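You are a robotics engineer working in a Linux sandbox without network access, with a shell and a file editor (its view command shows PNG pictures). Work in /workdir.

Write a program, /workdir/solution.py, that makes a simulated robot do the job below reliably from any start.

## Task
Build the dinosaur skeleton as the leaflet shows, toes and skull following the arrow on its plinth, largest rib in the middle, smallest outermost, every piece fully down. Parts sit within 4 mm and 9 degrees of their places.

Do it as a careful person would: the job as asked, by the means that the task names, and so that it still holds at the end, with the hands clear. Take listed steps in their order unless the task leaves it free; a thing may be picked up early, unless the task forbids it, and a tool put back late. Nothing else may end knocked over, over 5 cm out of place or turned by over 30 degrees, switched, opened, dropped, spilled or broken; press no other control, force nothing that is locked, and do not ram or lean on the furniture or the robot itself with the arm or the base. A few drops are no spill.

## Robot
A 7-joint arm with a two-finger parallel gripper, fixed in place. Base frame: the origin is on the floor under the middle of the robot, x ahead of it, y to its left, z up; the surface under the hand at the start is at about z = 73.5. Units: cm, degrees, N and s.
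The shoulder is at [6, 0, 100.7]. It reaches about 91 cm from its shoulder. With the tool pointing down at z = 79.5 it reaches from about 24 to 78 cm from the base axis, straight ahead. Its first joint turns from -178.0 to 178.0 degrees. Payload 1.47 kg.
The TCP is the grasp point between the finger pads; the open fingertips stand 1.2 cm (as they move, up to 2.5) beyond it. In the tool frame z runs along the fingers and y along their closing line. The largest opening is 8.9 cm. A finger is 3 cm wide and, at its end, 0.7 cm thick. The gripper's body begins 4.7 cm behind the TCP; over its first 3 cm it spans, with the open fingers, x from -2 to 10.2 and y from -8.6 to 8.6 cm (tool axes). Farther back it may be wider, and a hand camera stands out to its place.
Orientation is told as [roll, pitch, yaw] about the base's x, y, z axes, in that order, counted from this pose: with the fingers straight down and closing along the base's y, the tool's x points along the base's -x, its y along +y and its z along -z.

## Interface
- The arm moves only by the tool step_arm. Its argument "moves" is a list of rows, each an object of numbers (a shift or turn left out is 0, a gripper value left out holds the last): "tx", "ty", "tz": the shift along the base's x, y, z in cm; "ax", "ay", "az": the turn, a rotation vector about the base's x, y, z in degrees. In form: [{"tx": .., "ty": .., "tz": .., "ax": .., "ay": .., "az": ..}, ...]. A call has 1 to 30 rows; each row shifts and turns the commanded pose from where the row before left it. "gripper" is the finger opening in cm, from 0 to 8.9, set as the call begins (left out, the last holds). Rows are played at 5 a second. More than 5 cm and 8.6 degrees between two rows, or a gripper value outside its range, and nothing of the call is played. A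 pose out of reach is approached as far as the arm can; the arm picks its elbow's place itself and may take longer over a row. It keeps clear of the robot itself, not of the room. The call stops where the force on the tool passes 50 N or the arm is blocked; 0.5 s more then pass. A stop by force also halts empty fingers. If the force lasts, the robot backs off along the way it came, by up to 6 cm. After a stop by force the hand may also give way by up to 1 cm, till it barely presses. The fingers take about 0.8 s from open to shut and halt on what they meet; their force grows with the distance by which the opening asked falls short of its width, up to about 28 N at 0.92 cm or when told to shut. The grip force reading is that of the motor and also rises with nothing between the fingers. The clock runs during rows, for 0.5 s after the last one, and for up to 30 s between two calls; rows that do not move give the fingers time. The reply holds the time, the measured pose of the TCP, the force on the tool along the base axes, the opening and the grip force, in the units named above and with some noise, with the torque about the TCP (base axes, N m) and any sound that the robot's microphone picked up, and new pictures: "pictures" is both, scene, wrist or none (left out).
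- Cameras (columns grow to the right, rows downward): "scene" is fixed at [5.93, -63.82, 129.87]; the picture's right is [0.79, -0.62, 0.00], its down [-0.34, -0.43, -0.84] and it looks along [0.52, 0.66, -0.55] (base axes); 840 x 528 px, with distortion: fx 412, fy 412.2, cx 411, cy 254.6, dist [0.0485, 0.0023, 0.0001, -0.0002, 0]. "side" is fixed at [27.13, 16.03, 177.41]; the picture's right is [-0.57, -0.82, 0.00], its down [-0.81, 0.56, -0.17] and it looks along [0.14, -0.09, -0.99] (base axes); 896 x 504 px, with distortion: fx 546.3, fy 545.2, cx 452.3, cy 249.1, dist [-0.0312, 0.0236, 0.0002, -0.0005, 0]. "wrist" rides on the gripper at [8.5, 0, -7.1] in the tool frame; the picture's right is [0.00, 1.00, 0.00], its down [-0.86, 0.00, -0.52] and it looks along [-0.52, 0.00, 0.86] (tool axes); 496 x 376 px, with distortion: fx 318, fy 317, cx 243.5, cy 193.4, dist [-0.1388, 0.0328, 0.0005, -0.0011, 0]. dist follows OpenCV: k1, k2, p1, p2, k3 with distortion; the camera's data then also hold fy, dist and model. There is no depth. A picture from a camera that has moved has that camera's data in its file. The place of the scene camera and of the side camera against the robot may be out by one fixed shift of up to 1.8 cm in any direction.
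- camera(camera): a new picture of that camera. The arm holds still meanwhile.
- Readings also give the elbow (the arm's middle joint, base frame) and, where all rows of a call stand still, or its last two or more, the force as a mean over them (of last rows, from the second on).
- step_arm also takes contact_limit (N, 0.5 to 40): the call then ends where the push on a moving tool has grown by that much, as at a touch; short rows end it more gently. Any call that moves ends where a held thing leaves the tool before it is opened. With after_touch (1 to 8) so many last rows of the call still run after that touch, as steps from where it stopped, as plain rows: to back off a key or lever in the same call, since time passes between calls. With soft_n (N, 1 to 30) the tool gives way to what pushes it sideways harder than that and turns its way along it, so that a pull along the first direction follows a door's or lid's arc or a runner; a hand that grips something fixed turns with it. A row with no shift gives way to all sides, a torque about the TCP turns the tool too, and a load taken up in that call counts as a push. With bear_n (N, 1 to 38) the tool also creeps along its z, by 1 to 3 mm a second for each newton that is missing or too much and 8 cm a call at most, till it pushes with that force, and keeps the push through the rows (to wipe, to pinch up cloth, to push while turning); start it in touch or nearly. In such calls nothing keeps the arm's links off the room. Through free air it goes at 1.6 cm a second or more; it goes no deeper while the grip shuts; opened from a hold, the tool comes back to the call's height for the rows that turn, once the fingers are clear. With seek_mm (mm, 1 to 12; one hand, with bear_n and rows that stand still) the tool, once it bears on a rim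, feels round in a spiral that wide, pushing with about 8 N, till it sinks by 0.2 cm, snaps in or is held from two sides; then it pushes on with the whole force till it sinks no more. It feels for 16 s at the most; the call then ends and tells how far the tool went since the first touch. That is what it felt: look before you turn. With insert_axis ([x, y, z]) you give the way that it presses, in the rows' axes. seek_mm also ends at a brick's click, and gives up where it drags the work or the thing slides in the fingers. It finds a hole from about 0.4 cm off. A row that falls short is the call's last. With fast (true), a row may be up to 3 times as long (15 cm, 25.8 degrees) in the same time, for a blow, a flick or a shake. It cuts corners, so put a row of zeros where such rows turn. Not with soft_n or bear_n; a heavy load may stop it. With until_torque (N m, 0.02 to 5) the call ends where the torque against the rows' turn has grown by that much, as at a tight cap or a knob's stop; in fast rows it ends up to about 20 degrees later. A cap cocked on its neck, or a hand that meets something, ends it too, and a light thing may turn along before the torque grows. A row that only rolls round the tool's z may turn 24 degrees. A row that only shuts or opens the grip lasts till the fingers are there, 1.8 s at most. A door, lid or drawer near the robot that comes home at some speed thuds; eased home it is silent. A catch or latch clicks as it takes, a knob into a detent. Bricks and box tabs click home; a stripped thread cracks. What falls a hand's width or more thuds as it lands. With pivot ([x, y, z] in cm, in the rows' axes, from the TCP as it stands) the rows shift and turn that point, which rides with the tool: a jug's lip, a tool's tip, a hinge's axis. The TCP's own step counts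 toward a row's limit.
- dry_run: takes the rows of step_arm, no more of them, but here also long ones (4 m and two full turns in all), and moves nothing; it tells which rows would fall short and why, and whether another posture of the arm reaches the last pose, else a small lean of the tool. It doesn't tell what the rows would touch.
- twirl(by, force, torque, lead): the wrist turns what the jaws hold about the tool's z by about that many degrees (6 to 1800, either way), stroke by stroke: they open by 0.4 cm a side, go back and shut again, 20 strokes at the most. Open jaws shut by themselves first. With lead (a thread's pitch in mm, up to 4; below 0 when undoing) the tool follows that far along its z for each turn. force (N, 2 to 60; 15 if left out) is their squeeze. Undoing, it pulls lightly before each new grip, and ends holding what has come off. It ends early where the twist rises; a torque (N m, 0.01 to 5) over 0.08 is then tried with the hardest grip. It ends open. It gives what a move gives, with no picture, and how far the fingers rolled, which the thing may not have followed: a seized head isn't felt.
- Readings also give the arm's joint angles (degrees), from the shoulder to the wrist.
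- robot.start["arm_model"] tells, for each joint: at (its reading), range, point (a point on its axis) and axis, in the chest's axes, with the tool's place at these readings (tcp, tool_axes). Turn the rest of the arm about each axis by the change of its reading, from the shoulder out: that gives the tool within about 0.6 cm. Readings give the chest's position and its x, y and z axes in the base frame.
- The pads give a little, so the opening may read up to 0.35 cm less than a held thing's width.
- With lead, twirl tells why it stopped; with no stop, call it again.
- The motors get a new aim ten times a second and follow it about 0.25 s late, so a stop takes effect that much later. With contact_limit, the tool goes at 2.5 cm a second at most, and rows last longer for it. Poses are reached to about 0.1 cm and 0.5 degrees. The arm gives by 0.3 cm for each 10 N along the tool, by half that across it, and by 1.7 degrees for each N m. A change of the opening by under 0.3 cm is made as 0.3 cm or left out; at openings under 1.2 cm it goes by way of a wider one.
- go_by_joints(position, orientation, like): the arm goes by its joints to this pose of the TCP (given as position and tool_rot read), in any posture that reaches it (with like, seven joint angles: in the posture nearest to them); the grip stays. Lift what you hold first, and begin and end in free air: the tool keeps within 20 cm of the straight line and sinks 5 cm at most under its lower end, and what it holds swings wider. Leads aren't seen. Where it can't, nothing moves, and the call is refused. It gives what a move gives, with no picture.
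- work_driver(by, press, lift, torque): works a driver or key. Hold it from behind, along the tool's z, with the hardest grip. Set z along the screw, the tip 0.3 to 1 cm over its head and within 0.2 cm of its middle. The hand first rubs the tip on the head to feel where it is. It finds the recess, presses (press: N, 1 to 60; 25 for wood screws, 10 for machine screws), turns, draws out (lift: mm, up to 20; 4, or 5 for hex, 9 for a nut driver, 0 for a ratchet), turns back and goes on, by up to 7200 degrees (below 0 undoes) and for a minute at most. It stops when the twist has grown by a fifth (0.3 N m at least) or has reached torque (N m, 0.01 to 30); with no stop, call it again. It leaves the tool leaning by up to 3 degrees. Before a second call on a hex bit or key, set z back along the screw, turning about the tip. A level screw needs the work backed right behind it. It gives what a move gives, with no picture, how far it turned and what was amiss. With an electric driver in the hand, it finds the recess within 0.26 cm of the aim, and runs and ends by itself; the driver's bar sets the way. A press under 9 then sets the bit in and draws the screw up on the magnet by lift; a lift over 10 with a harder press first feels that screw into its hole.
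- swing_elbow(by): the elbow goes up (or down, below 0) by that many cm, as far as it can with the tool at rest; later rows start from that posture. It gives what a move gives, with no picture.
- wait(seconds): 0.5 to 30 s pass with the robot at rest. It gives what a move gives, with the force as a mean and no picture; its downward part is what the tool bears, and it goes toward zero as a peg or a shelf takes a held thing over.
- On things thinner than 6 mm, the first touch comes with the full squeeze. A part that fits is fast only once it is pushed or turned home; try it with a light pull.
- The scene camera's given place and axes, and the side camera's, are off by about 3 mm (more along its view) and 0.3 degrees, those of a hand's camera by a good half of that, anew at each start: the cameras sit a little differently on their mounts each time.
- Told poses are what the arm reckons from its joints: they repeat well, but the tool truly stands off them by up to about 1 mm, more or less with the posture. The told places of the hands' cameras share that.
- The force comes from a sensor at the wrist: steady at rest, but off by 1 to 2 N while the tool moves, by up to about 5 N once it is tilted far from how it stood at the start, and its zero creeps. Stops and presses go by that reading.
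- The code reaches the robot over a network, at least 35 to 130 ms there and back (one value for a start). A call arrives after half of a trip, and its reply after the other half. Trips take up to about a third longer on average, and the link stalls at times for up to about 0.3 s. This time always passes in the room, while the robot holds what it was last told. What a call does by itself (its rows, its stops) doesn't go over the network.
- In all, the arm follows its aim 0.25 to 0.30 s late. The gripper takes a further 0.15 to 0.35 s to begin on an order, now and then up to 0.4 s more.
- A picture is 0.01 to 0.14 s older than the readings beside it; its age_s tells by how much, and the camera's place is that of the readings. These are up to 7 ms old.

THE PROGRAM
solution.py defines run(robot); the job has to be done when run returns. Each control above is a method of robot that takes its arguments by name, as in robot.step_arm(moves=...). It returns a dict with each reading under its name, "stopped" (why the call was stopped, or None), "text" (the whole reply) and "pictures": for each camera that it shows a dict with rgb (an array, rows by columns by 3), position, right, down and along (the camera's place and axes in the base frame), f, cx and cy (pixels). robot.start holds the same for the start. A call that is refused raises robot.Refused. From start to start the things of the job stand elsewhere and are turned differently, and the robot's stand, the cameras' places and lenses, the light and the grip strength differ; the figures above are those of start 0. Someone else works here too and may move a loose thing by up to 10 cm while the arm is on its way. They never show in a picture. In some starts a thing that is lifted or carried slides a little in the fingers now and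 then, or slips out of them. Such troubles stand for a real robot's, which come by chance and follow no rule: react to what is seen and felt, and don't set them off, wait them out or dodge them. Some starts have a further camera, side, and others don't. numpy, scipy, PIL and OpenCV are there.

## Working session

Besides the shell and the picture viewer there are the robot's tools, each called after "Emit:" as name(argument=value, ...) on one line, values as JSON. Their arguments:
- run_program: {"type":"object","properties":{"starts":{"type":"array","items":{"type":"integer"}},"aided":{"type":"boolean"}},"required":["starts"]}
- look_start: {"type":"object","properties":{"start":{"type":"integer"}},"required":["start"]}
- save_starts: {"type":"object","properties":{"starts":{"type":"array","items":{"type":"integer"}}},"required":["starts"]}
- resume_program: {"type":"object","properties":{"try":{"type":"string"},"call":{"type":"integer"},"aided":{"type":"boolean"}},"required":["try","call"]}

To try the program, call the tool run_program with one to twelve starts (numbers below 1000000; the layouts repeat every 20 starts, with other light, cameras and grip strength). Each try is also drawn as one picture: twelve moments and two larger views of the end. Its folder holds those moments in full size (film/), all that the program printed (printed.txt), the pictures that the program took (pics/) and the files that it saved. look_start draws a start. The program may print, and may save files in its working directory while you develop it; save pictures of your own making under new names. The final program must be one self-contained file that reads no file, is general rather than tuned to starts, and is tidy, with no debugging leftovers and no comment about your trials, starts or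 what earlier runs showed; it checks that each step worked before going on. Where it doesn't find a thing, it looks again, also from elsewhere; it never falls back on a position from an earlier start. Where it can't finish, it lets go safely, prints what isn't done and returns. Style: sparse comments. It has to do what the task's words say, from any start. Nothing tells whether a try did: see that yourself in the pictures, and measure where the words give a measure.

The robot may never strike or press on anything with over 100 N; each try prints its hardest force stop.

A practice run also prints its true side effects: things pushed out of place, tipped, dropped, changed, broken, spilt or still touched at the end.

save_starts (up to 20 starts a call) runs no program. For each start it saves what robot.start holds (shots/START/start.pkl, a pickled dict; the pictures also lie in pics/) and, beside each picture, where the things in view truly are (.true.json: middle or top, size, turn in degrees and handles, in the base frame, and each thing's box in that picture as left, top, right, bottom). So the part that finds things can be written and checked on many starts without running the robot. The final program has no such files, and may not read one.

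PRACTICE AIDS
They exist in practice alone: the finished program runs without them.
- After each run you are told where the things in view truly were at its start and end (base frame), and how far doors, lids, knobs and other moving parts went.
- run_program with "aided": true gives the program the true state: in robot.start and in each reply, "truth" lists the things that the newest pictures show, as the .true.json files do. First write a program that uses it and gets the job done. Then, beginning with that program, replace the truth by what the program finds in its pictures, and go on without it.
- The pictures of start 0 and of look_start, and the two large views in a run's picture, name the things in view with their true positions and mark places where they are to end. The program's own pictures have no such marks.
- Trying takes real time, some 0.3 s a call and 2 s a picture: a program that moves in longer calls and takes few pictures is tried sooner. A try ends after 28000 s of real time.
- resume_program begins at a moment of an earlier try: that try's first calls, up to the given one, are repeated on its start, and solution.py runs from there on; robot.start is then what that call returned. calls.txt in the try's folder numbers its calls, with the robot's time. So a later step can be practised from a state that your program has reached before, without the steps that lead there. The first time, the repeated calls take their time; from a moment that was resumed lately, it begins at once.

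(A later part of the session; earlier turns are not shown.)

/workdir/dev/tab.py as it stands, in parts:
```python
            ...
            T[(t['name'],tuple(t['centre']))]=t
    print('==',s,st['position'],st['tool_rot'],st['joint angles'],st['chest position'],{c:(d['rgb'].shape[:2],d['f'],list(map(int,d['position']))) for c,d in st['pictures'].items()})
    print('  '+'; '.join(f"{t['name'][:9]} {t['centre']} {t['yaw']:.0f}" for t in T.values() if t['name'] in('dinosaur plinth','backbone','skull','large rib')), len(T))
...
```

View /workdir/pics/m_scene0.png

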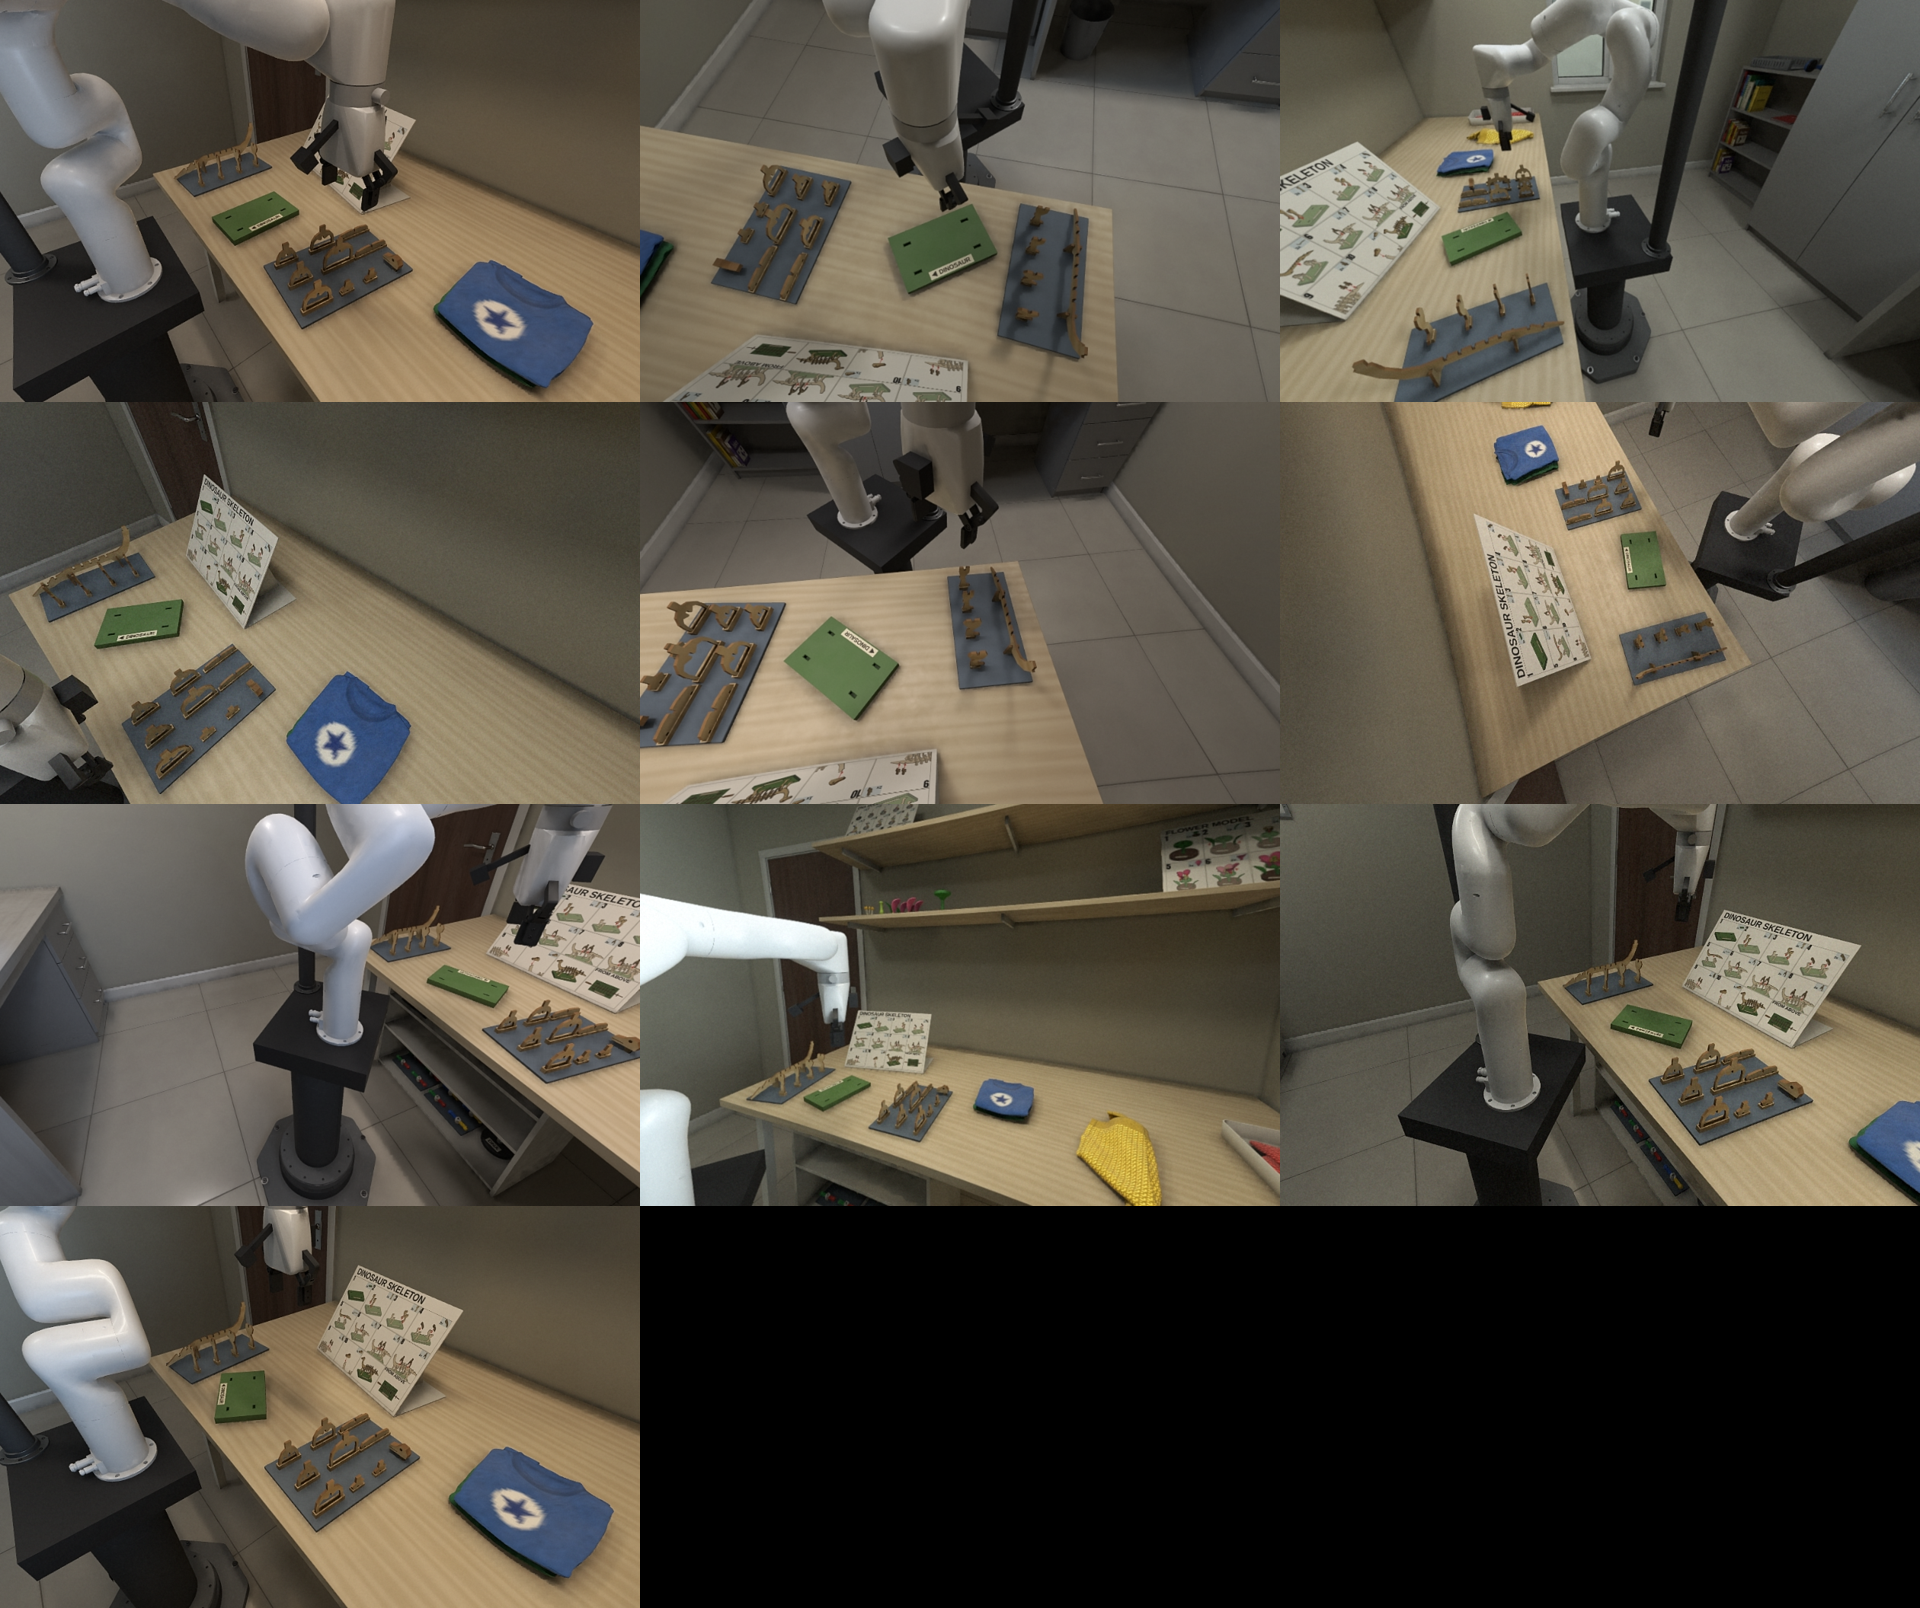

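View /workdir/pics/m_wrist.png

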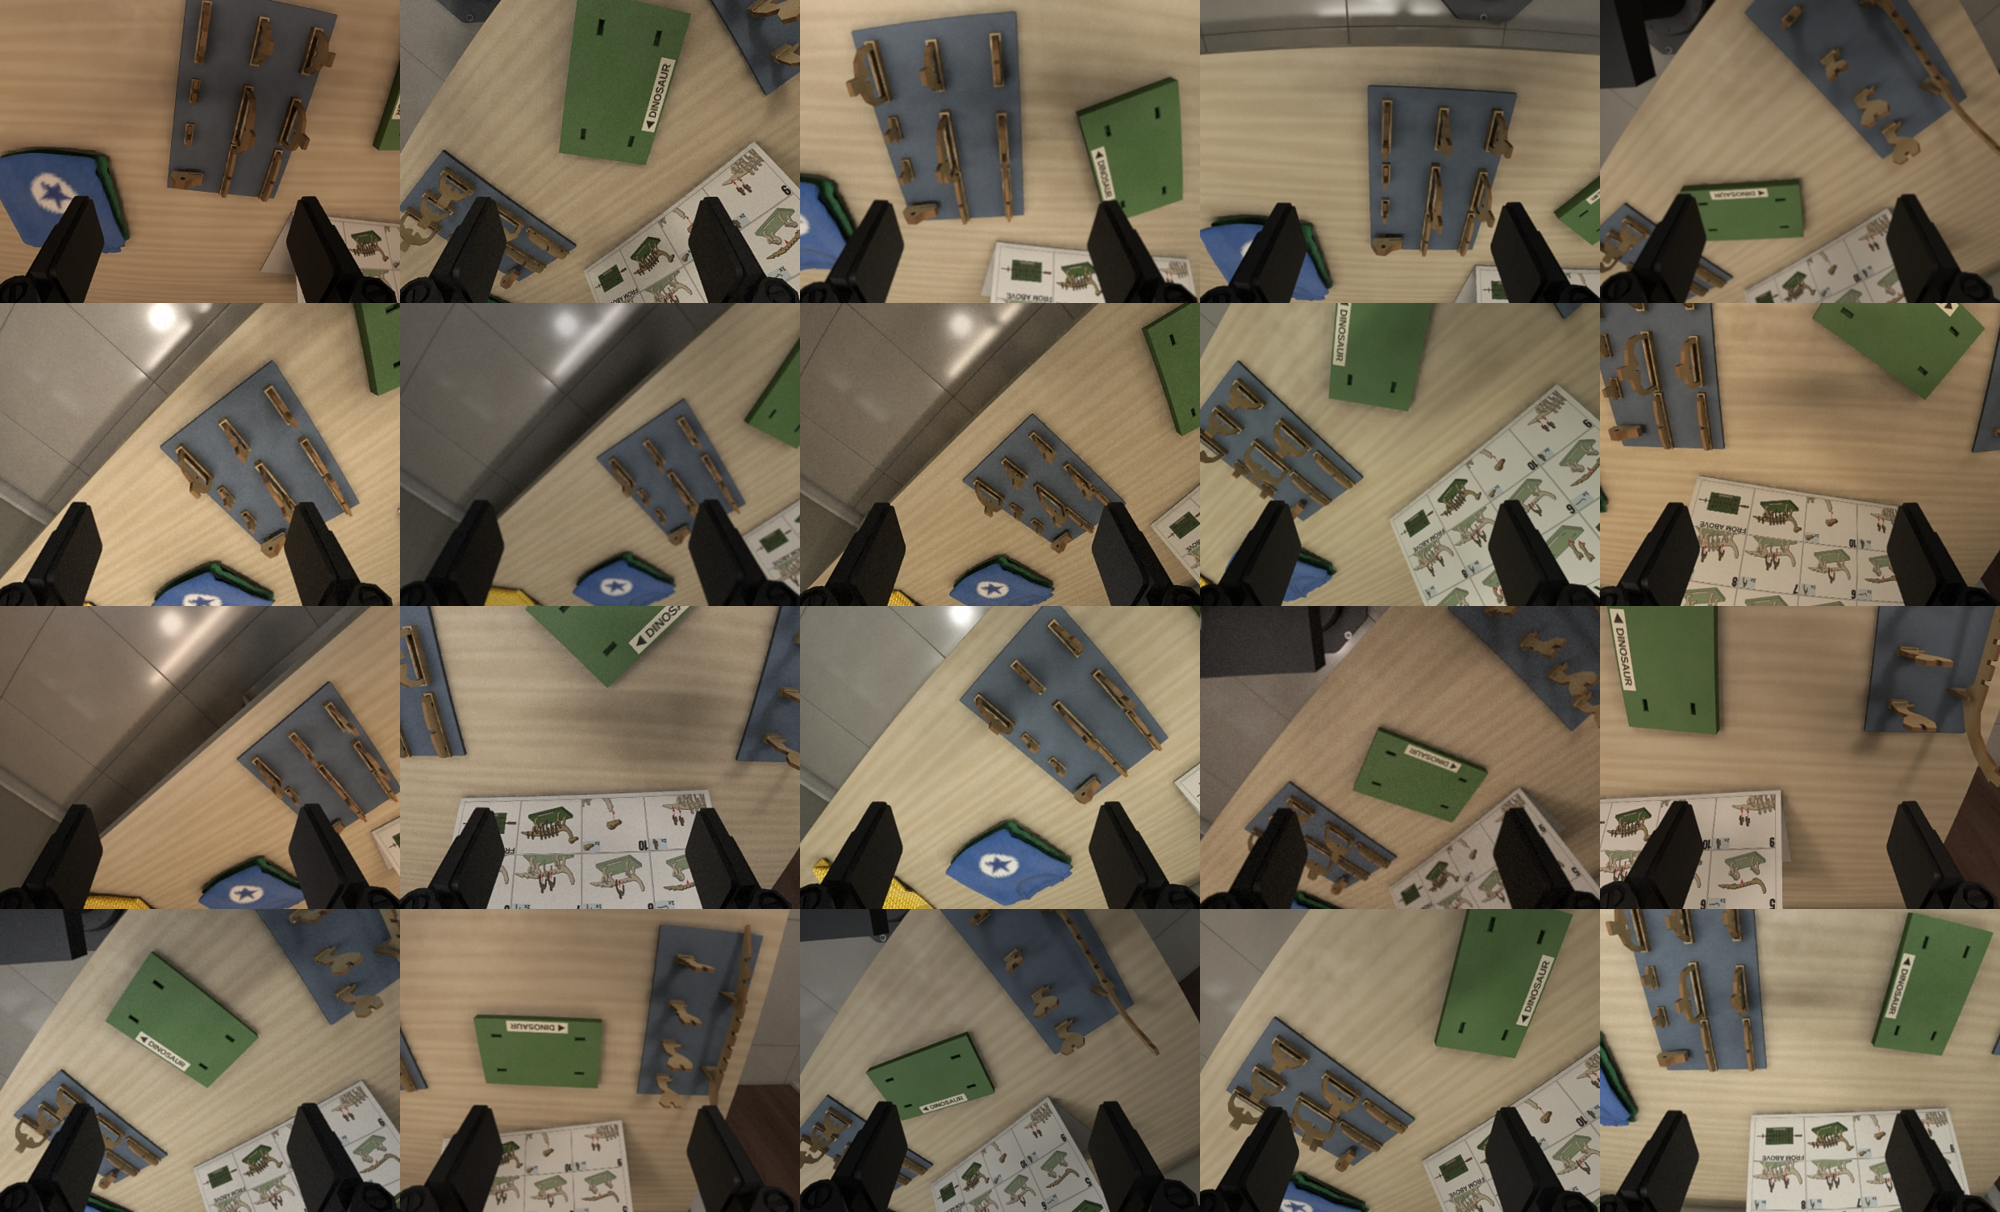

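```bash
cd /workdir; cat > dev/tab2.py <<'E'
import pickle,json,numpy as np,glob
np.set_printoptions(precision=2,suppress=True,linewidth=200)
A=[];B=[]
def rot(a): return np.array([[np.cos(a),-np.sin(a)],[np.sin(a),np.cos(a)]])
for s in range(20):
    T=max((json.load(open(f))['things'] for f in glob.glob(f'shots/{s}/pics/*.true.json')),key=len)
    if len(T)!=16: print(s,len(T)); continue
    a=[t for t in T if 'leg' in t['name'] or t['name']=='backbone']
    b=[t for t in T if t not in a and 'plinth' not in t['name']]
    for g,L,off in((a,A,90),(b,B,90)):
        P=np.array([t['centre'][:2] for t in g]); y=np.radians(g[0]['yaw']+off)
        L.append((P-P.mean(0))@rot(y))
    print(s,[t['yaw']-a[0]['yaw'] for t in a],[t['yaw']-b[0]['yaw'] for t in b],[t['tilt'] for t in T], set(k for t in T for k in t)-{'name','centre','size','yaw','tilt','foot_top_z','box'})
for L,g in((A,a),(B,b)):
    L=np.array(L)
    for it in range(3):
        M=L.mean(0)
        for i in range(len(L)):
            th=np.arctan2((L[i,:,0]*M[:,1]-L[i,:,1]*M[:,0]).sum(),(L[i]*M).sum())
            L[i]=L[i]@rot(th).T
    for t,m,sd in zip(g,L.mean(0),L.std(0)): print(t['name'],m,sd,t['foot_top_z'])
E
python3 dev/tab2.py
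python3 -c "
from PIL import Image
Image.open('shots/8/pics/000_side.png').save('pics/a.png')"
```

```text
0 [0.0, 0.0, 0.0, 0.0, -90.0] [0.0, 0.0, 0.0, 0.0, 0.0, 0.0, 0.0, 0.0, 0.0, 0.0] [0, 0, 0, 0, 0, 0, 0, 0, 0, 0, 0, 0, 0, 0, 0, 4] set()
1 [0.0, 0.0, 0.0, 0.0, -90.0] [0.0, 0.0, 0.0, 0.0, 0.0, 0.0, 0.0, 0.0, 0.0, 0.0] [0, 0, 0, 0, 0, 0, 0, 0, 0, 0, 0, 0, 0, 0, 0, 4] set()
2 [0.0, 0.0, 0.0, 0.0, -90.0] [0.0, 0.0, 0.0, 0.0, 0.0, 0.0, 0.0, 0.0, 0.0, 0.0] [0, 0, 0, 0, 0, 0, 0, 0, 0, 0, 0, 0, 0, 0, 0, 4] set()
3 [0.0, 0.0, 0.0, 0.0, 270.0] [0.0, 0.0, 0.0, 0.0, 0.0, 0.0, 0.0, 0.0, 0.0, 0.0] [0, 0, 0, 0, 0, 0, 0, 0, 0, 0, 0, 0, 0, 0, 0, 4] set()
4 [0.0, 0.0, 0.0, 0.0, -90.0] [0.0, 0.0, 0.0, 0.0, 0.0, 0.0, 0.0, 0.0, 0.0, 0.0] [0, 0, 0, 0, 0, 0, 0, 0, 0, 0, 0, 0, 0, 0, 0, 4] set()
5 [0.0, 0.0, 0.0, 0.0, -90.0] [0.0, 0.0, 0.0, 0.0, 0.0, 0.0, 0.0, 0.0, 0.0, 0.0] [0, 0, 0, 0, 0, 0, 0, 0, 0, 0, 0, 0, 0, 0, 0, 4] set()
6 [0.0, 0.0, 0.0, 0.0, -90.0] [0.0, 0.0, 0.0, 0.0, 0.0, 0.0, 0.0, 0.0, 0.0, 0.0] [0, 0, 0, 0, 0, 0, 0, 0, 0, 0, 0, 0, 0, 0, 0, 4] set()
7 [0.0, 0.0, 0.0, 0.0, -90.0] [0.0, 0.0, 0.0, 0.0, 0.0, 0.0, 0.0, 0.0, 0.0, 0.0] [0, 0, 0, 0, 0, 0, 0, 0, 0, 0, 0, 0, 0, 0, 0, 4] set()
8 [0.0, 0.0, 0.0, 0.0, -90.0] [0.0, 0.0, 0.0, 0.0, 0.0, 0.0, 0.0, 0.0, 0.0, 0.0] [0, 0, 0, 0, 0, 0, 0, 0, 0, 0, 0, 0, 0, 0, 0, 4] set()
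9 [0.0, 0.0, 0.0, 0.0, -90.0] [0.0, 0.0, 0.0, 0.0, 0.0, 0.0, 0.0, 0.0, 0.0, 0.0] [0, 0, 0, 0, 0, 0, 0, 0, 0, 0, 0, 0, 0, 0, 0, 4] set()
10 [0.0, 0.0, 0.0, 0.0, -90.0] [0.0, 0.0, 0.0, 0.0, 0.0, 0.0, 0.0, 0.0, 0.0, 0.0] [0, 0, 0, 0, 0, 0, 0, 0, 0, 0, 0, 0, 0, 0, 0, 4] set()
11 [0.0, 0.0, 0.0, 0.0, 270.0] [0.0, 0.0, 0.0, 0.0, 0.0, 0.0, 0.0, 0.0, 0.0, 0.0] [0, 0, 0, 0, 0, 0, 0, 0, 0, 0, 0, 0, 0, 0, 0, 4] set()
12 [0.0, 0.0, 0.0, 0.0, -90.0] [0.0, 0.0, 0.0, 0.0, 0.0, 0.0, 0.0, 0.0, 0.0, 0.0] [0, 0, 0, 0, 0, 0, 0, 0, 0, 0, 0, 0, 0, 0, 0, 4] set()
13 [0.0, 0.0, 0.0, 0.0, -90.0] [0.0, 0.0, 0.0, 0.0, 0.0, 0.0, 0.0, 0.0, 0.0, 0.0] [0, 0, 0, 0, 0, 0, 0, 0, 0, 0, 0, 0, 0, 0, 0, 4] set()
14 [0.0, 0.0, 0.0, 0.0, -90.0] [0.0, 0.0, 0.0, 0.0, 0.0, 0.0, 0.0, 0.0, 0.0, 0.0] [0, 0, 0, 0, 0, 0, 0, 0, 0, 0, 0, 0, 0, 0, 0, 4] set()
15 [0.0, 0.0, 0.0, 0.0, -90.0] [0.0, 0.0, 0.0, 0.0, 0.0, 0.0, 0.0, 0.0, 0.0, 0.0] [0, 0, 0, 0, 0, 0, 0, 0, 0, 0, 0, 0, 0, 0, 0, 4] set()
16 [0.0, 0.0, 0.0, 0.0, 270.0] [0.0, 0.0, 0.0, 0.0, 0.0, 0.0, 0.0, 0.0, 0.0, 0.0] [0, 0, 0, 0, 0, 0, 0, 0, 0, 0, 0, 0, 0, 0, 0, 4] set()
17 [0.0, 0.0, 0.0, 0.0, -90.0] [0.0, 0.0, 0.0, 0.0, 0.0, 0.0, 0.0, 0.0, 0.0, 0.0] [0, 0, 0, 0, 0, 0, 0, 0, 0, 0, 0, 0, 0, 0, 0, 4] set()
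18 [0.0, 0.0, 0.0, 0.0, -90.0] [0.0, 0.0, 0.0, 0.0, 0.0, 0.0, 0.0, 0.0, 0.0, 0.0] [0, 0, 0, 0, 0, 0, 0, 0, 0, 0, 0, 0, 0, 0, 0, 4] set()
19 [0.0, 0.0, 0.0, 0.0, 270.0] [0.0, 0.0, 0.0, 0.0, 0.0, 0.0, 0.0, 0.0, 0.0, 0.0] [0, 0, 0, 0, 0, 0, 0, 0, 0, 0, 0, 0, 0, 0, 0, 4] set()
thin leg [-10.46  -1.61] [0.03 0.02] [74.3, 83.3]
thin leg [-3.45 -1.6 ] [0.02 0.02] [74.3, 83.3]
thick leg [ 3.54 -1.74] [0.02 0.03] [74.3, 83.3]
thick leg [10.54 -1.74] [0.02 0.02] [74.3, 83.3]
backbone [-0.17  6.7 ] [0.03 0.02] [74.9, 87.5]
cross bar [9.6  7.65] [0.02 0.02] [74.3, 76.9]
cross bar [9.59 0.63] [0.02 0.02] [74.3, 76.9]
small rib [-10.21   7.64] [0.02 0.02] [74.3, 80.9]
medium rib [-10.21  -6.37] [0.02 0.03] [74.3, 82.0]
large rib [-0.21  0.63] [0.02 0.03] [74.3, 83.1]
medium rib [-0.21  7.63] [0.02 0.02] [74.3, 82.0]
small rib [-10.21   0.63] [0.03 0.02] [74.3, 80.9]
tail bone [-2.71 -6.36] [0.02 0.03] [74.3, 77.9]
tail bone [ 3.79 -6.36] [0.03 0.03] [74.3, 77.9]
skull [10.79 -5.72] [0.02 0.03] [75.5, 78.4]
```

```bash
cd /workdir; cat > dev/u.py <<'E'
import numpy as np, json, cv2, pickle, glob, os
from PIL import Image
np.set_printoptions(precision=3,suppress=True,linewidth=200)
def load(png):
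    d=json.load(open(png[:-4]+'.json')); d['rgb']=np.array(Image.open(png).convert('RGB')); return d
def KD(c): return np.array([[c['f'],0,c['cx']],[0,c.get('fy',c['f']),c['cy']],[0,0,1.]]),np.array(c.get('dist',[0]*5),float)
def RC(c):
    R=np.array([c['right'],c['down'],c['along']],float); u,s,v=np.linalg.svd(R); return u@v,np.array(c['position'],float)
def proj(c,P):
    R,C=RC(c);K,D=KD(c); q=(np.asarray(P,float)-C)@R.T
    x=q[...,0]/q[...,2];y=q[...,1]/q[...,2];r=x*x+y*y;k=1+D[0]*r+D[1]*r*r+D[4]*r**3
    return np.stack([K[0,0]*(x*k+2*D[2]*x*y+D[3]*(r+2*x*x))+K[0,2],K[1,1]*(y*k+D[2]*(r+2*y*y)+2*D[3]*x*y)+K[1,2]],-1)
def ray(c,uv):
    R,C=RC(c);K,D=KD(c); p=cv2.undistortPoints(np.array(uv,float).reshape(-1,1,2),K,D).reshape(-1,2)
    d=np.c_[p,np.ones(len(p))]@R; return C,d/np.linalg.norm(d,axis=1)[:,None]
def onz(c,uv,z):
    C,d=ray(c,uv); return C+d*((z-C[2])/d[:,2])[:,None]
def tri(*cu):
    A=np.zeros((3,3));b=np.zeros(3)
    for c,uv in cu:
        C,d=ray(c,[uv]);M=np.eye(3)-np.outer(d[0],d[0]);A+=M;b+=M@C
    return np.linalg.solve(A,b)
def rect(c,O,U,V,ur,vr,s=40,grid=1.0):
    u=np.arange(ur[0],ur[1],1/s);v=np.arange(vr[1],vr[0],-1/s)
    P=np.asarray(O)+u[None,:,None]*np.asarray(U)+v[:,None,None]*np.asarray(V)
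    m=proj(c,P).astype(np.float32)
    im=cv2.remap(c['rgb'],m[...,0],m[...,1],cv2.INTER_CUBIC)
    if grid:
        im=(255*(im/255.)**0.7).astype(np.uint8)
        o=im.copy()
        for a in np.arange(np.ceil(ur[0]),ur[1],grid):
            x=int(round((a-ur[0])*s));cv2.line(o,(x,0),(x,9999),(0,255,255),1);cv2.putText(im,'%g'%a,(x+1,10),0,.35,(255,255,0))
        for a in np.arange(np.ceil(vr[0]),vr[1],grid):
            y=int(round((vr[1]-a)*s));cv2.line(o,(0,y),(9999,y),(0,255,255),1);cv2.putText(im,'%g'%a,(0,y-1),0,.35,(255,255,0))
        im=cv2.addWeighted(im,.78,o,.22,0)
    return im
def mosaic(ims,n,path):
    h=max(i.shape[0] for i in ims);w=max(i.shape[1] for i in ims)
    W=np.zeros((h*((len(ims)+n-1)//n),w*n,3),np.uint8)
    for k,i in enumerate(ims): W[k//n*h:k//n*h+i.shape[0],k%n*w:k%n*w+i.shape[1]]=i
    Image.fromarray(W).save(path)
E
cd dev; python3 -c "
from u import *
s=load('../shots/0/pics/000_side.png');c=load('../shots/0/pics/000_scene.png')
print(onz(s,[(285,187),(480,105)],73.6))
s=load('../shots/9/pics/000_side.png');c=load('../shots/9/pics/000_scene.png')
mosaic([s['rgb'],c['rgb']],1,'../pics/a.png')
"
```

```text
[[ 70.418  26.269  73.6  ]
 [ 62.728 -15.23   73.6  ]]
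```

View /workdir/pics/a.png

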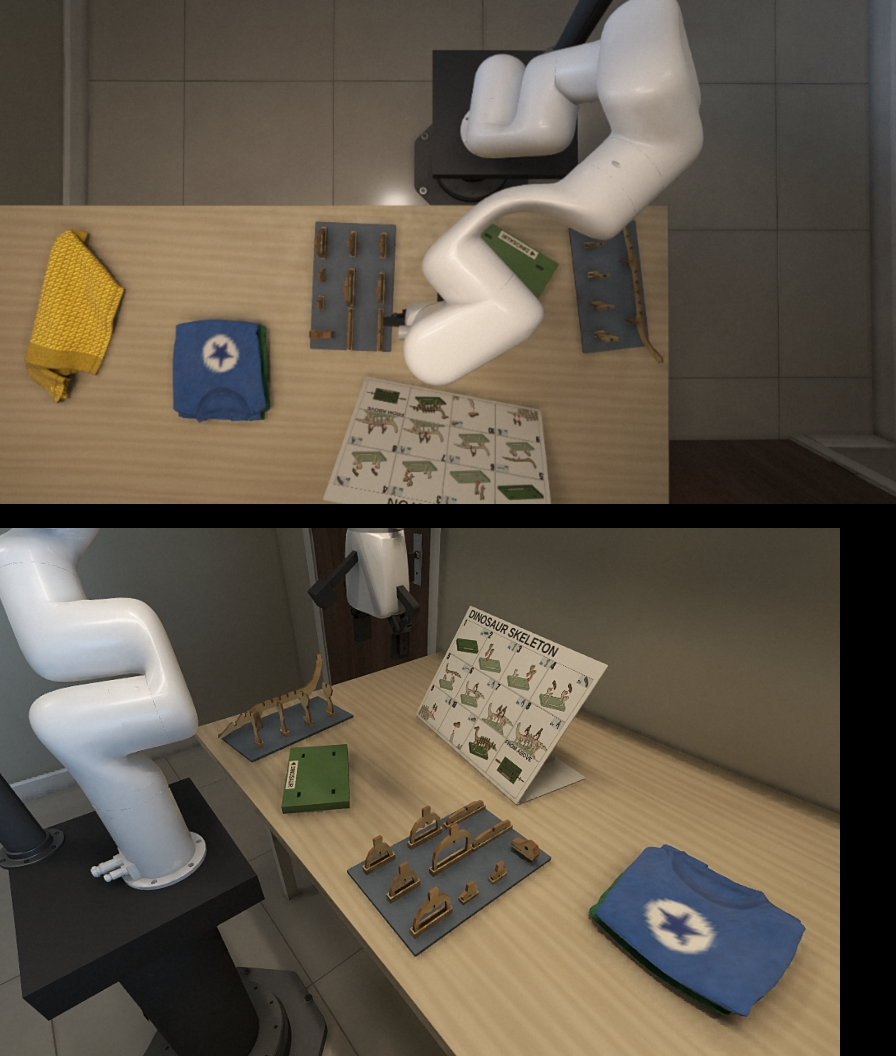

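```bash
cd /workdir/dev; python3 -c "
from u import *
s=load('../shots/9/pics/000_side.png');c=load('../shots/9/pics/000_scene.png')
print(tri((s,(367,376)),(c,(520,273))),tri((s,(541,403)),(c,(416,188))),tri((s,(324,501)),(c,(607,137))))
"
cat > /workdir/dev/xlib.py <<'E'
import numpy as np, pickle
from scipy.spatial.transform import Rotation as Rot
R0=np.diag([-1.,1,-1])
class Arm:
    def __init__(s,robot):
        s.r=robot; s.last=robot.start; s.sync(); s.log=[]
    def sync(s):
        s.p=np.array(s.last['position'],float); s.R=Rot.from_euler('xyz',s.last['tool_rot'],degrees=True)
    def go(s,p=None,R=None,step=4.5,ang=8,show=True,hold=0,**k):
        p=s.p if p is None else np.array(p,float); R=s.R if R is None else R
        d=p-s.p; w=(R*s.R.inv()).as_rotvec(degrees=True)
        n=max(1,int(np.ceil(max(np.linalg.norm(d)/step,np.linalg.norm(w)/ang))))
        rows=[dict(zip(('tx','ty','tz','ax','ay','az'),map(float,np.r_[d,w]/n)))]*n+[{'tx':0.}]*hold
        while rows:
            s.last=s.r.step_arm(moves=rows[:30],**k); rows=rows[30:]
            if s.last['stopped']: break
        s.p,s.R=p,R
        L=s.last
        if show: print('go',p.round(2),R.as_euler('xyz',degrees=True).round(1),'->',L['position'],L['tool_rot'],'F',L['ft_force'],L['torque'],'g',L['grip_width'],L['grasp_force'],L['joint angles'],L['stopped'])
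        if s.last['stopped'] or np.linalg.norm(np.array(L['position'])-p)>0.6: s.sync(); print(L['text'])
        return s.last
    def jgo(s,p,R,like=None):
        k={} if like is None else {'like':list(map(float,like))}
        s.last=s.r.go_by_joints(position=list(map(float,p)),orientation=list(map(float,R.as_euler('xyz',degrees=True))),**k)
        print('jgo',s.last['text']); s.sync()
    def pic(s,cam='wrist'):
        s.last=s.r.camera(camera=cam); return s.last['pictures'][cam]
def ori(yaw,pitch=0): return Rot.from_euler('xyz',[0,pitch,yaw],degrees=True)
def campose(target,R,dist,up=0):
    M=R.as_matrix()@R0
    a=np.radians(31.1-up)
    d=M@np.array([-np.sin(a),0,np.cos(a)])
    return np.array(target)-dist*d-M@np.array([8.5,0,-7.1])
E
cat /workdir/dev/xlib.py > /workdir/solution.py; cat >> /workdir/solution.py <<'E'
def run(robot):
    a=Arm(robot)
    A=np.array([70.4,26.3,73.8]);B=np.array([62.7,-15.2,73.8])
    u=(B-A)/np.linalg.norm(B-A); n=np.array([-u[1],u[0],0])
    yaw=np.degrees(np.arctan2(n[1],n[0]))
    v=n*np.cos(np.radians(55))+np.array([0,0,np.sin(np.radians(55))])
    R=ori(yaw,-22)
    for j,h in enumerate((22.5,13.5,5)):
        cols=(36,26,16,6)
        for w in (cols if j%2==0 else cols[::-1]):
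            a.go(campose(A+u*w+v*h,R,18,6),R,contact_limit=None) if False else a.go(campose(A+u*w+v*h,R,18,6),R)
            a.pic()
    print(a.last['text'])
    a.go([45,0,100],ori(0))
    print(a.last['text'])
E
```

```text
[ 63.58  -27.798  74.981] [70.467 13.159 74.426] [ 78.493 -30.494 100.298]
```

```bash
cd /workdir; sed -i 's/radians(55)/radians(60)/g; s/73\.8\]/74.3]/g' solution.py; sed -i 's/a.go(campose(A+u\*w+v\*h,R,18,6),R,contact_limit=None) if False else //' solution.py; tail -18 solution.py
```

```text
    a=np.radians(31.1-up)
    d=M@np.array([-np.sin(a),0,np.cos(a)])
    return np.array(target)-dist*d-M@np.array([8.5,0,-7.1])
def run(robot):
    a=Arm(robot)
    A=np.array([70.4,26.3,74.3]);B=np.array([62.7,-15.2,74.3])
    u=(B-A)/np.linalg.norm(B-A); n=np.array([-u[1],u[0],0])
    yaw=np.degrees(np.arctan2(n[1],n[0]))
    v=n*np.cos(np.radians(60))+np.array([0,0,np.sin(np.radians(60))])
    R=ori(yaw,-22)
    for j,h in enumerate((22.5,13.5,5)):
        cols=(36,26,16,6)
        for w in (cols if j%2==0 else cols[::-1]):
            a.go(campose(A+u*w+v*h,R,18,6),R)
            a.pic()
    print(a.last['text'])
    a.go([45,0,100],ori(0))
    print(a.last['text'])
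```

Emit:
run_program(starts=[0], aided=true)

```text
start 0: the program ran to its end; ended at 23 s after 25 calls; force stops 0; side effects: none; picture: runs/003_start0/film.png
truly, at the start (base frame, cm): dinosaur plinth middle [39.3, 2.8, 74.5], turned 2.0 degrees; thin leg middle [33.6, 29.0, 78.8], turned -87.0 degrees; thin leg middle [40.6, 29.4, 78.8], turned -87.0 degrees; thick leg middle [47.6, 29.5, 78.8], turned -87.0 degrees; thick leg middle [54.6, 29.9, 78.8], turned -87.0 degrees; cross bar middle [55.3, -20.6, 75.6], turned -98.0 degrees; cross bar middle [54.3, -27.5, 75.6], turned -98.0 degrees; backbone middle [43.5, 37.8, 81.2], turned -177.0 degrees; small rib middle [35.6, -18.0, 77.6], turned -98.0 degrees; medium rib middle [33.8, -31.9, 78.1], turned -98.0 degrees; large rib middle [44.6, -26.2, 78.7], turned -98.0 degrees; medium rib middle [45.5, -19.3, 78.1], turned -98.0 degrees; small rib middle [34.7, -24.9, 77.6], turned -98.0 degrees; tail bone middle [41.2, -32.9, 76.1], turned -98.0 degrees; tail bone middle [47.7, -33.7, 76.1], turned -98.0 degrees; skull middle [54.7, -34.0, 77.0], turned -98.0 degrees
truly, at the end (base frame, cm): dinosaur plinth middle [39.3, 2.8, 74.5], turned 2.0 degrees; thin leg middle [33.6, 29.0, 78.8], turned -87.0 degrees; thin leg middle [40.6, 29.4, 78.8], turned -87.0 degrees; thick leg middle [47.6, 29.5, 78.8], turned -87.0 degrees; thick leg middle [54.6, 29.9, 78.8], turned -87.0 degrees; cross bar middle [55.3, -20.6, 75.6], turned -98.0 degrees; cross bar middle [54.3, -27.5, 75.6], turned -98.0 degrees; backbone middle [43.5, 37.8, 81.2], turned -177.0 degrees; small rib middle [35.6, -18.0, 77.6], turned -98.0 degrees; medium rib middle [33.8, -31.9, 78.1], turned -98.0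 degrees; large rib middle [44.6, -26.2, 78.7], turned -98.0 degrees; medium rib middle [45.5, -19.3, 78.1], turned -98.0 degrees; small rib middle [34.7, -24.9, 77.6], turned -98.0 degrees; tail bone middle [41.2, -32.9, 76.1], turned -98.0 degrees; tail bone middle [47.7, -33.7, 76.1], turned -98.0 degrees; skull middle [54.7, -34.0, 77.0], turned -98.0 degrees
, 72.9, 91.1, 87.4, 175.5] None
time_s: 9.5
position: [74.28, 17.81, 97.06]
tool_rot: [-0.1, -22.2, -10.2]
ft_force: [0.3, -0.2, 0.5]
torque: [0.04, 0.05, 0.02]
grip_width: 8.88
grasp_force: 0.0
joint angles: [59.0, 83.8, -108.6, 72.9, 91.1, 87.4, 175.5]
elbow: [25.21, 22.19, 105.5]
out of reach, approached as far as the arm can: row 3 (row 3: joint 7 at its end (1 is at the shoulder); short by 3.1 cm and 0.0 degrees)
joints allow a turn about the tool's z of: [0.0, -350.0]
chest position: [-0.01, 0.0, 100.7]
chest axes: [[1.0, 0.0, 0.0], [0.0, 1.0, 0.0], [0.0, 0.0, 1.0]]
go [71.52  9.82 94.85] [ -0.  -22.  -10.5] -> [71.58, 9.86, 94.85] [0.2, -21.8, -10.5] F [0.4, 0.1, 0.2] [0.0, 0.07, -0.01] g 8.88 0.1 [62.3, 85.8, -107.2, 89.3, 92.5, 86.4, 163.1] None
go [ 6.969e+01 -1.000e-02  9.485e+01] [ -0.  -22.  -10.5] -> [69.73, 0.04, 94.79] [0.2, -21.8, -10.5] F [0.0, -0.2, -0.3] [0.01, -0.04, 0.0] g 8.88 0.0 [58.2, 84.4, -106.5, 97.1, 93.0, 86.7, 150.8] None
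go [67.87 -9.84 94.85] [ -0.  -22.  -10.5] -> [67.91, -9.71, 94.81] [0.0, -21.8, -10.6] F [0.1, 0.2, 0.3] [-0.03, 0.03, -0.02] g 8.88 0.0 [50.5, 82.5, -105.7, 100.3, 93.8, 87.4, 139.9] None
go [63.69 -9.07 87.48] [ -0.  -22.  -10.5] -> [63.68, -9.03, 87.5] [0.0, -21.9, -10.6] F [0.1, -0.3, -0.2] [0.05, 0.0, 0.02] g 8.88 0.1 [59.2, 88.2, -100.2, 114.5, 99.6, 83.0, 134.9] None
go [65.51  0.76 87.48] [ -0.  -22.  -10.5] -> [65.56, 0.82, 87.42] [0.1, -21.8, -10.6] F [-0.1, 0.0, -0.1] [0.0, -0.02, 0.0] g 8.88 0.1 [68.0, 90.2, -100.6, 111.3, 98.1, 81.6, 147.2] None
go [67.34 10.59 87.48] [ -0.  -22.  -10.5] -> [67.35, 10.62, 87.46] [0.0, -21.8, -10.6] F [0.4, 0.1, -0.3] [-0.01, 0.03, -0.01] g 8.88 0.1 [73.1, 91.5, -101.1, 103.8, 96.2, 80.7, 160.1] None
go [69.16 20.43 87.48] [ -0.  -22.  -10.5] -> [69.16, 20.4, 87.43] [-0.1, -21.8, -10.7] F [0.2, 0.2, 0.0] [-0.04, 0.02, -0.01] g 8.88 0.0 [73.8, 92.3, -102.1, 91.4, 94.4, 80.5, 173.6] None
taken
go [ 45.   0. 100.] [0. 0. 0.] -> [45.05, 0.11, 99.9] [-0.1, 0.3, -0.2] F [0.0, 0.2, 0.0] [-0.03, 0.0, 0.01] g 8.88 0.0 [79.8, 75.2, -121.4, 121.9, 59.3, 107.2, 129.2] None
time_s: 23.0
position: [45.05, 0.11, 99.9]
tool_rot: [-0.1, 0.3, -0.2]
ft_force: [0.0, 0.2, 0.0]
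torque: [-0.03, 0.0, 0.01]
grip_width: 8.88
grasp_force: 0.0
joint angles: [79.8, 75.2, -121.4, 121.9, 59.3, 107.2, 129.2]
elbow: [15.31, 26.42, 110.8]
joints allow a turn about the tool's z of: [50.0, -350.0]
chest position: [-0.01, 0.0, 100.7]
chest axes: [[1.0, 0.0, 0.0], [0.0, 1.0, 0.0], [0.0, 0.0, 1.0]]
```

```bash
cd /workdir/dev; ls ../runs/003_start0 ../runs/003_start0/pics; python3 -c "
from u import *
fs=sorted(glob.glob('../runs/003_start0/pics/*wrist.png'))[-12:]
ims=[load(f)['rgb'][::-1,::-1] for f in fs]
ims=ims[0:4][::-1]+ims[4:8]+ims[8:12][::-1]
mosaic([cv2.resize(i[60:,80:420],None,fx=1.4,fy=1.4,interpolation=cv2.INTER_CUBIC) for i in ims],4,'../pics/a.png')
"
```

```text
../runs/003_start0:
calls.txt
film
film.png
pics
printed.txt
solution.py

../runs/003_start0/pics:
000_scene.json
000_scene.png
000_side.json
000_side.png
000_wrist.json
000_wrist.png
002_wrist.json
002_wrist.png
004_wrist.json
004_wrist.png
007_wrist.json
007_wrist.png
009_wrist.json
009_wrist.png
011_wrist.json
011_wrist.png
013_wrist.json
013_wrist.png
016_wrist.json
016_wrist.png
018_wrist.json
018_wrist.png
020_wrist.json
020_wrist.png
023_wrist.json
023_wrist.png
025_wrist.json
025_wrist.png
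027_wrist.json
027_wrist.png
```

View /workdir/pics/a.png

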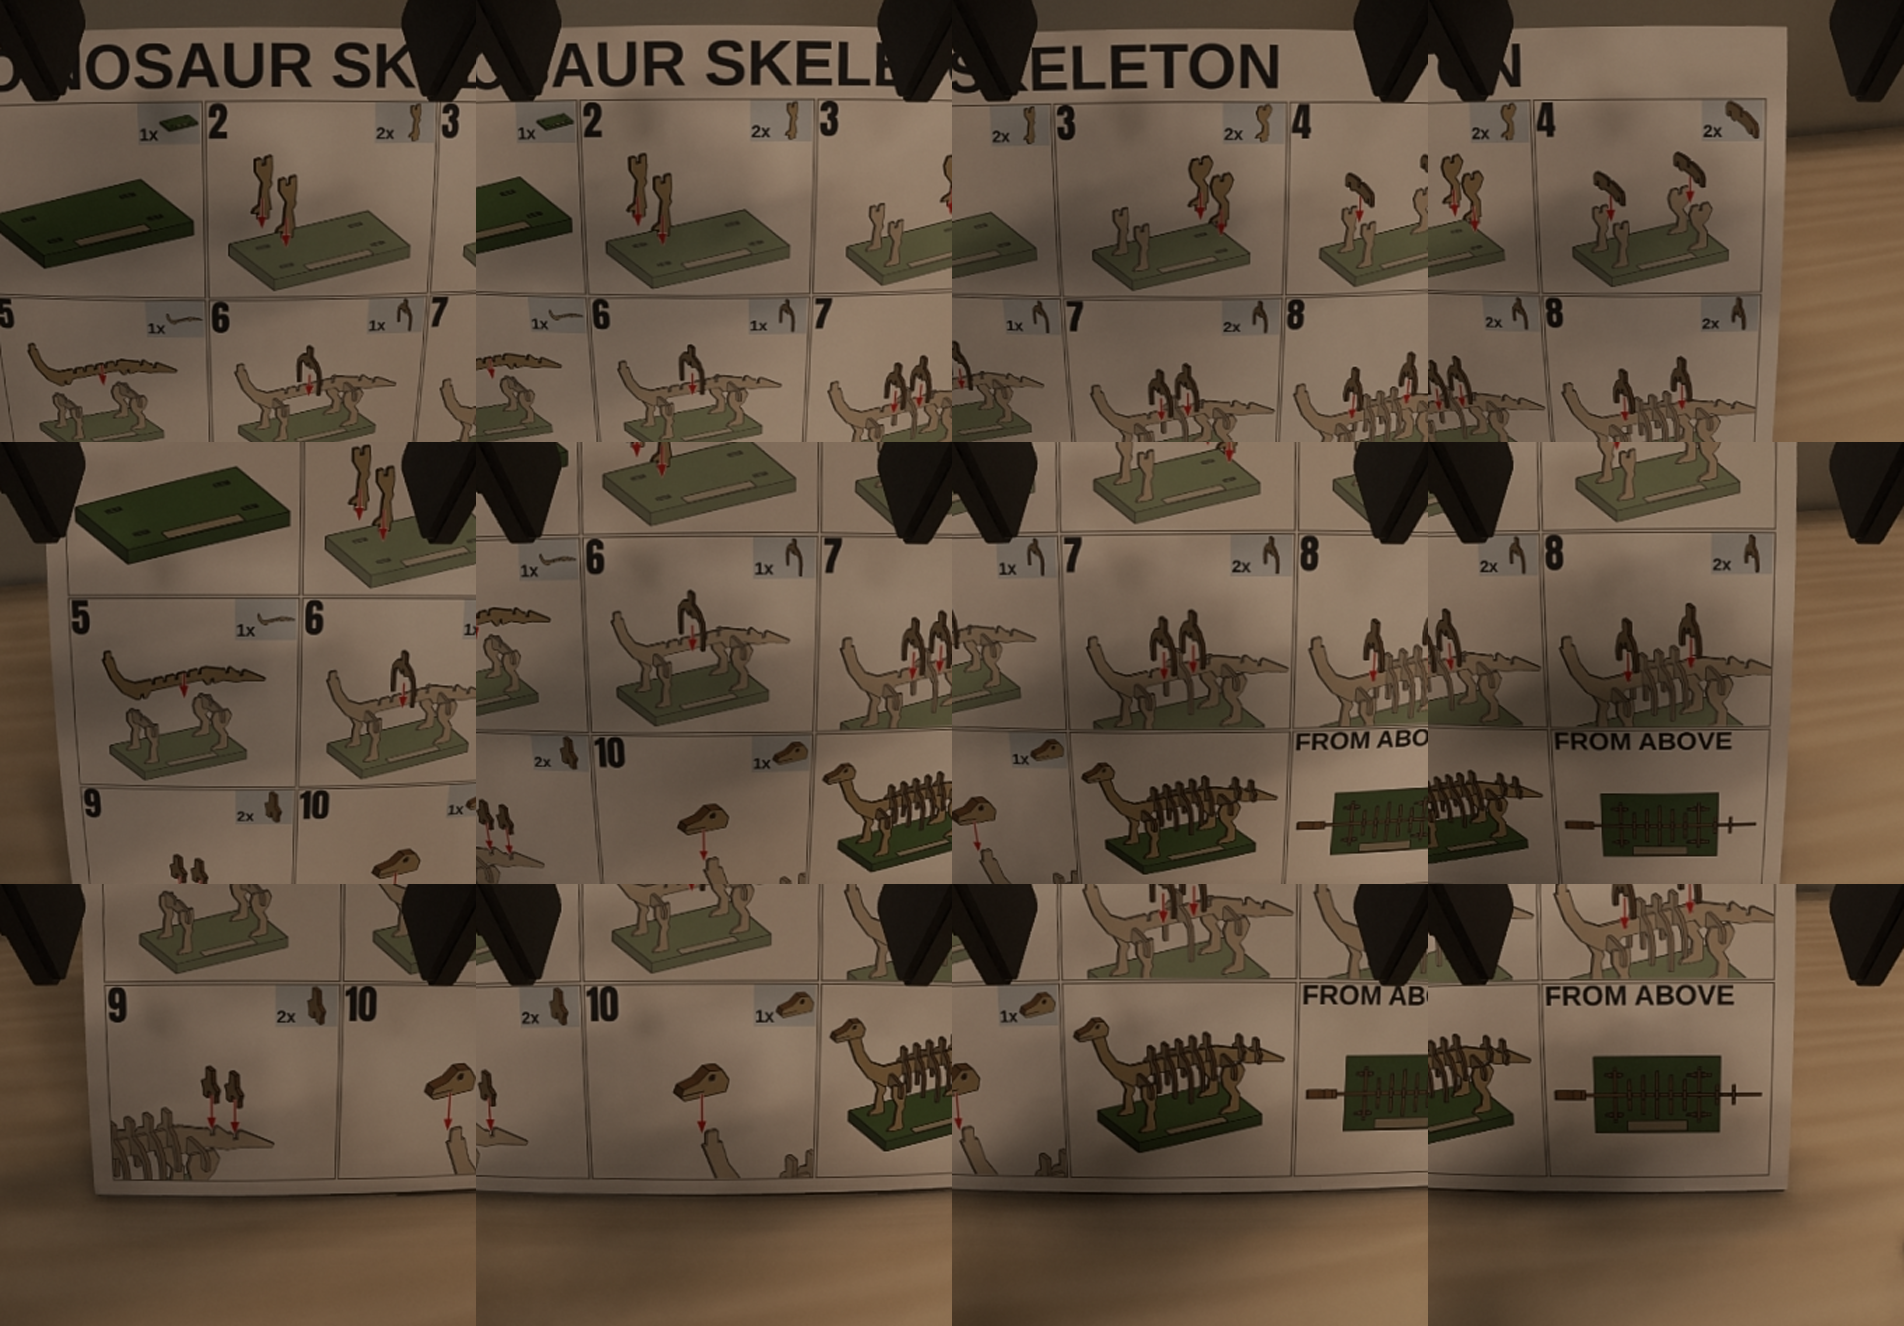

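```bash
cd /workdir; cat /workdir/dev/xlib.py > /workdir/solution.py; cat >> /workdir/solution.py <<'E'
def nat(p,yaw):
    j1=np.degrees(np.arctan2(p[1],p[0]-6)); return [j1,10,0,100,0,70,(360+j1-yaw)%360-180]
def run(robot):
    a=Arm(robot)
    print(robot.start['truth'] if isinstance(robot.start['truth'],dict) else robot.start['truth'][0])
    def view(t,yaw,pitch,dist,up=8):
        R=ori(yaw,pitch); p=campose(t,R,dist,up)
        a.go(p,R,hold=1); a.pic()
    def turn(p,yaw): a.go([a.p[0],a.p[1],max(a.p[2],98)]); a.jgo(p,ori(yaw),nat(p,yaw))
    # rack B from +y side and -y side
    turn([40,-15,98],-98)
    for t in ([35.6,-18,77.6],[45.5,-19.3,78.1],[55.3,-20.6,75.6]): view(t,-98,-28,16,10)
    a.go(a.p+[0,0,8])
    view([44.6,-26.2,79.7],-98,-18,17,10)
    turn([40,-40,98],82)
    for t in ([33.8,-31.9,78.1],[41.2,-32.9,76.1],[47.7,-33.7,76.1]): view(t,82,-28,15,10)
    a.go(a.p+[0,0,4])
    view([44.6,-26.2,78.7],82,-28,16,10)
    a.go(a.p+[0,0,6])
    view([54.7,-34,77],82,0,17,22)
    turn([60,-36,98],172)
    view([54.7,-34,77],172,-22,15,10)
    turn([39,3,98],182)
    for t in ([46.3,6,75.5],[46.3,0,75.5],[32.3,0,75.5],[32.3,6,75.5]): view(t,182,0,11.5,25)
    view([39.3,2.8,75.5],92,0,22,12)
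    turn([60,30,100],183)
    view([54.6,29.9,78.8],183,-20,17,10)
    turn([30,29,100],3)
    view([33.6,29,78.8],3,-28,17,10)
    turn([43,45,100],-87)
    for x in (-12,-6,0,6,12):
        view([43.5+x,37.8+x*.05,78+(4 if x>10 else 0)],-87,-32,16,10)
    a.go(a.p+[0,0,15])
E
```

```text
(no output)
```

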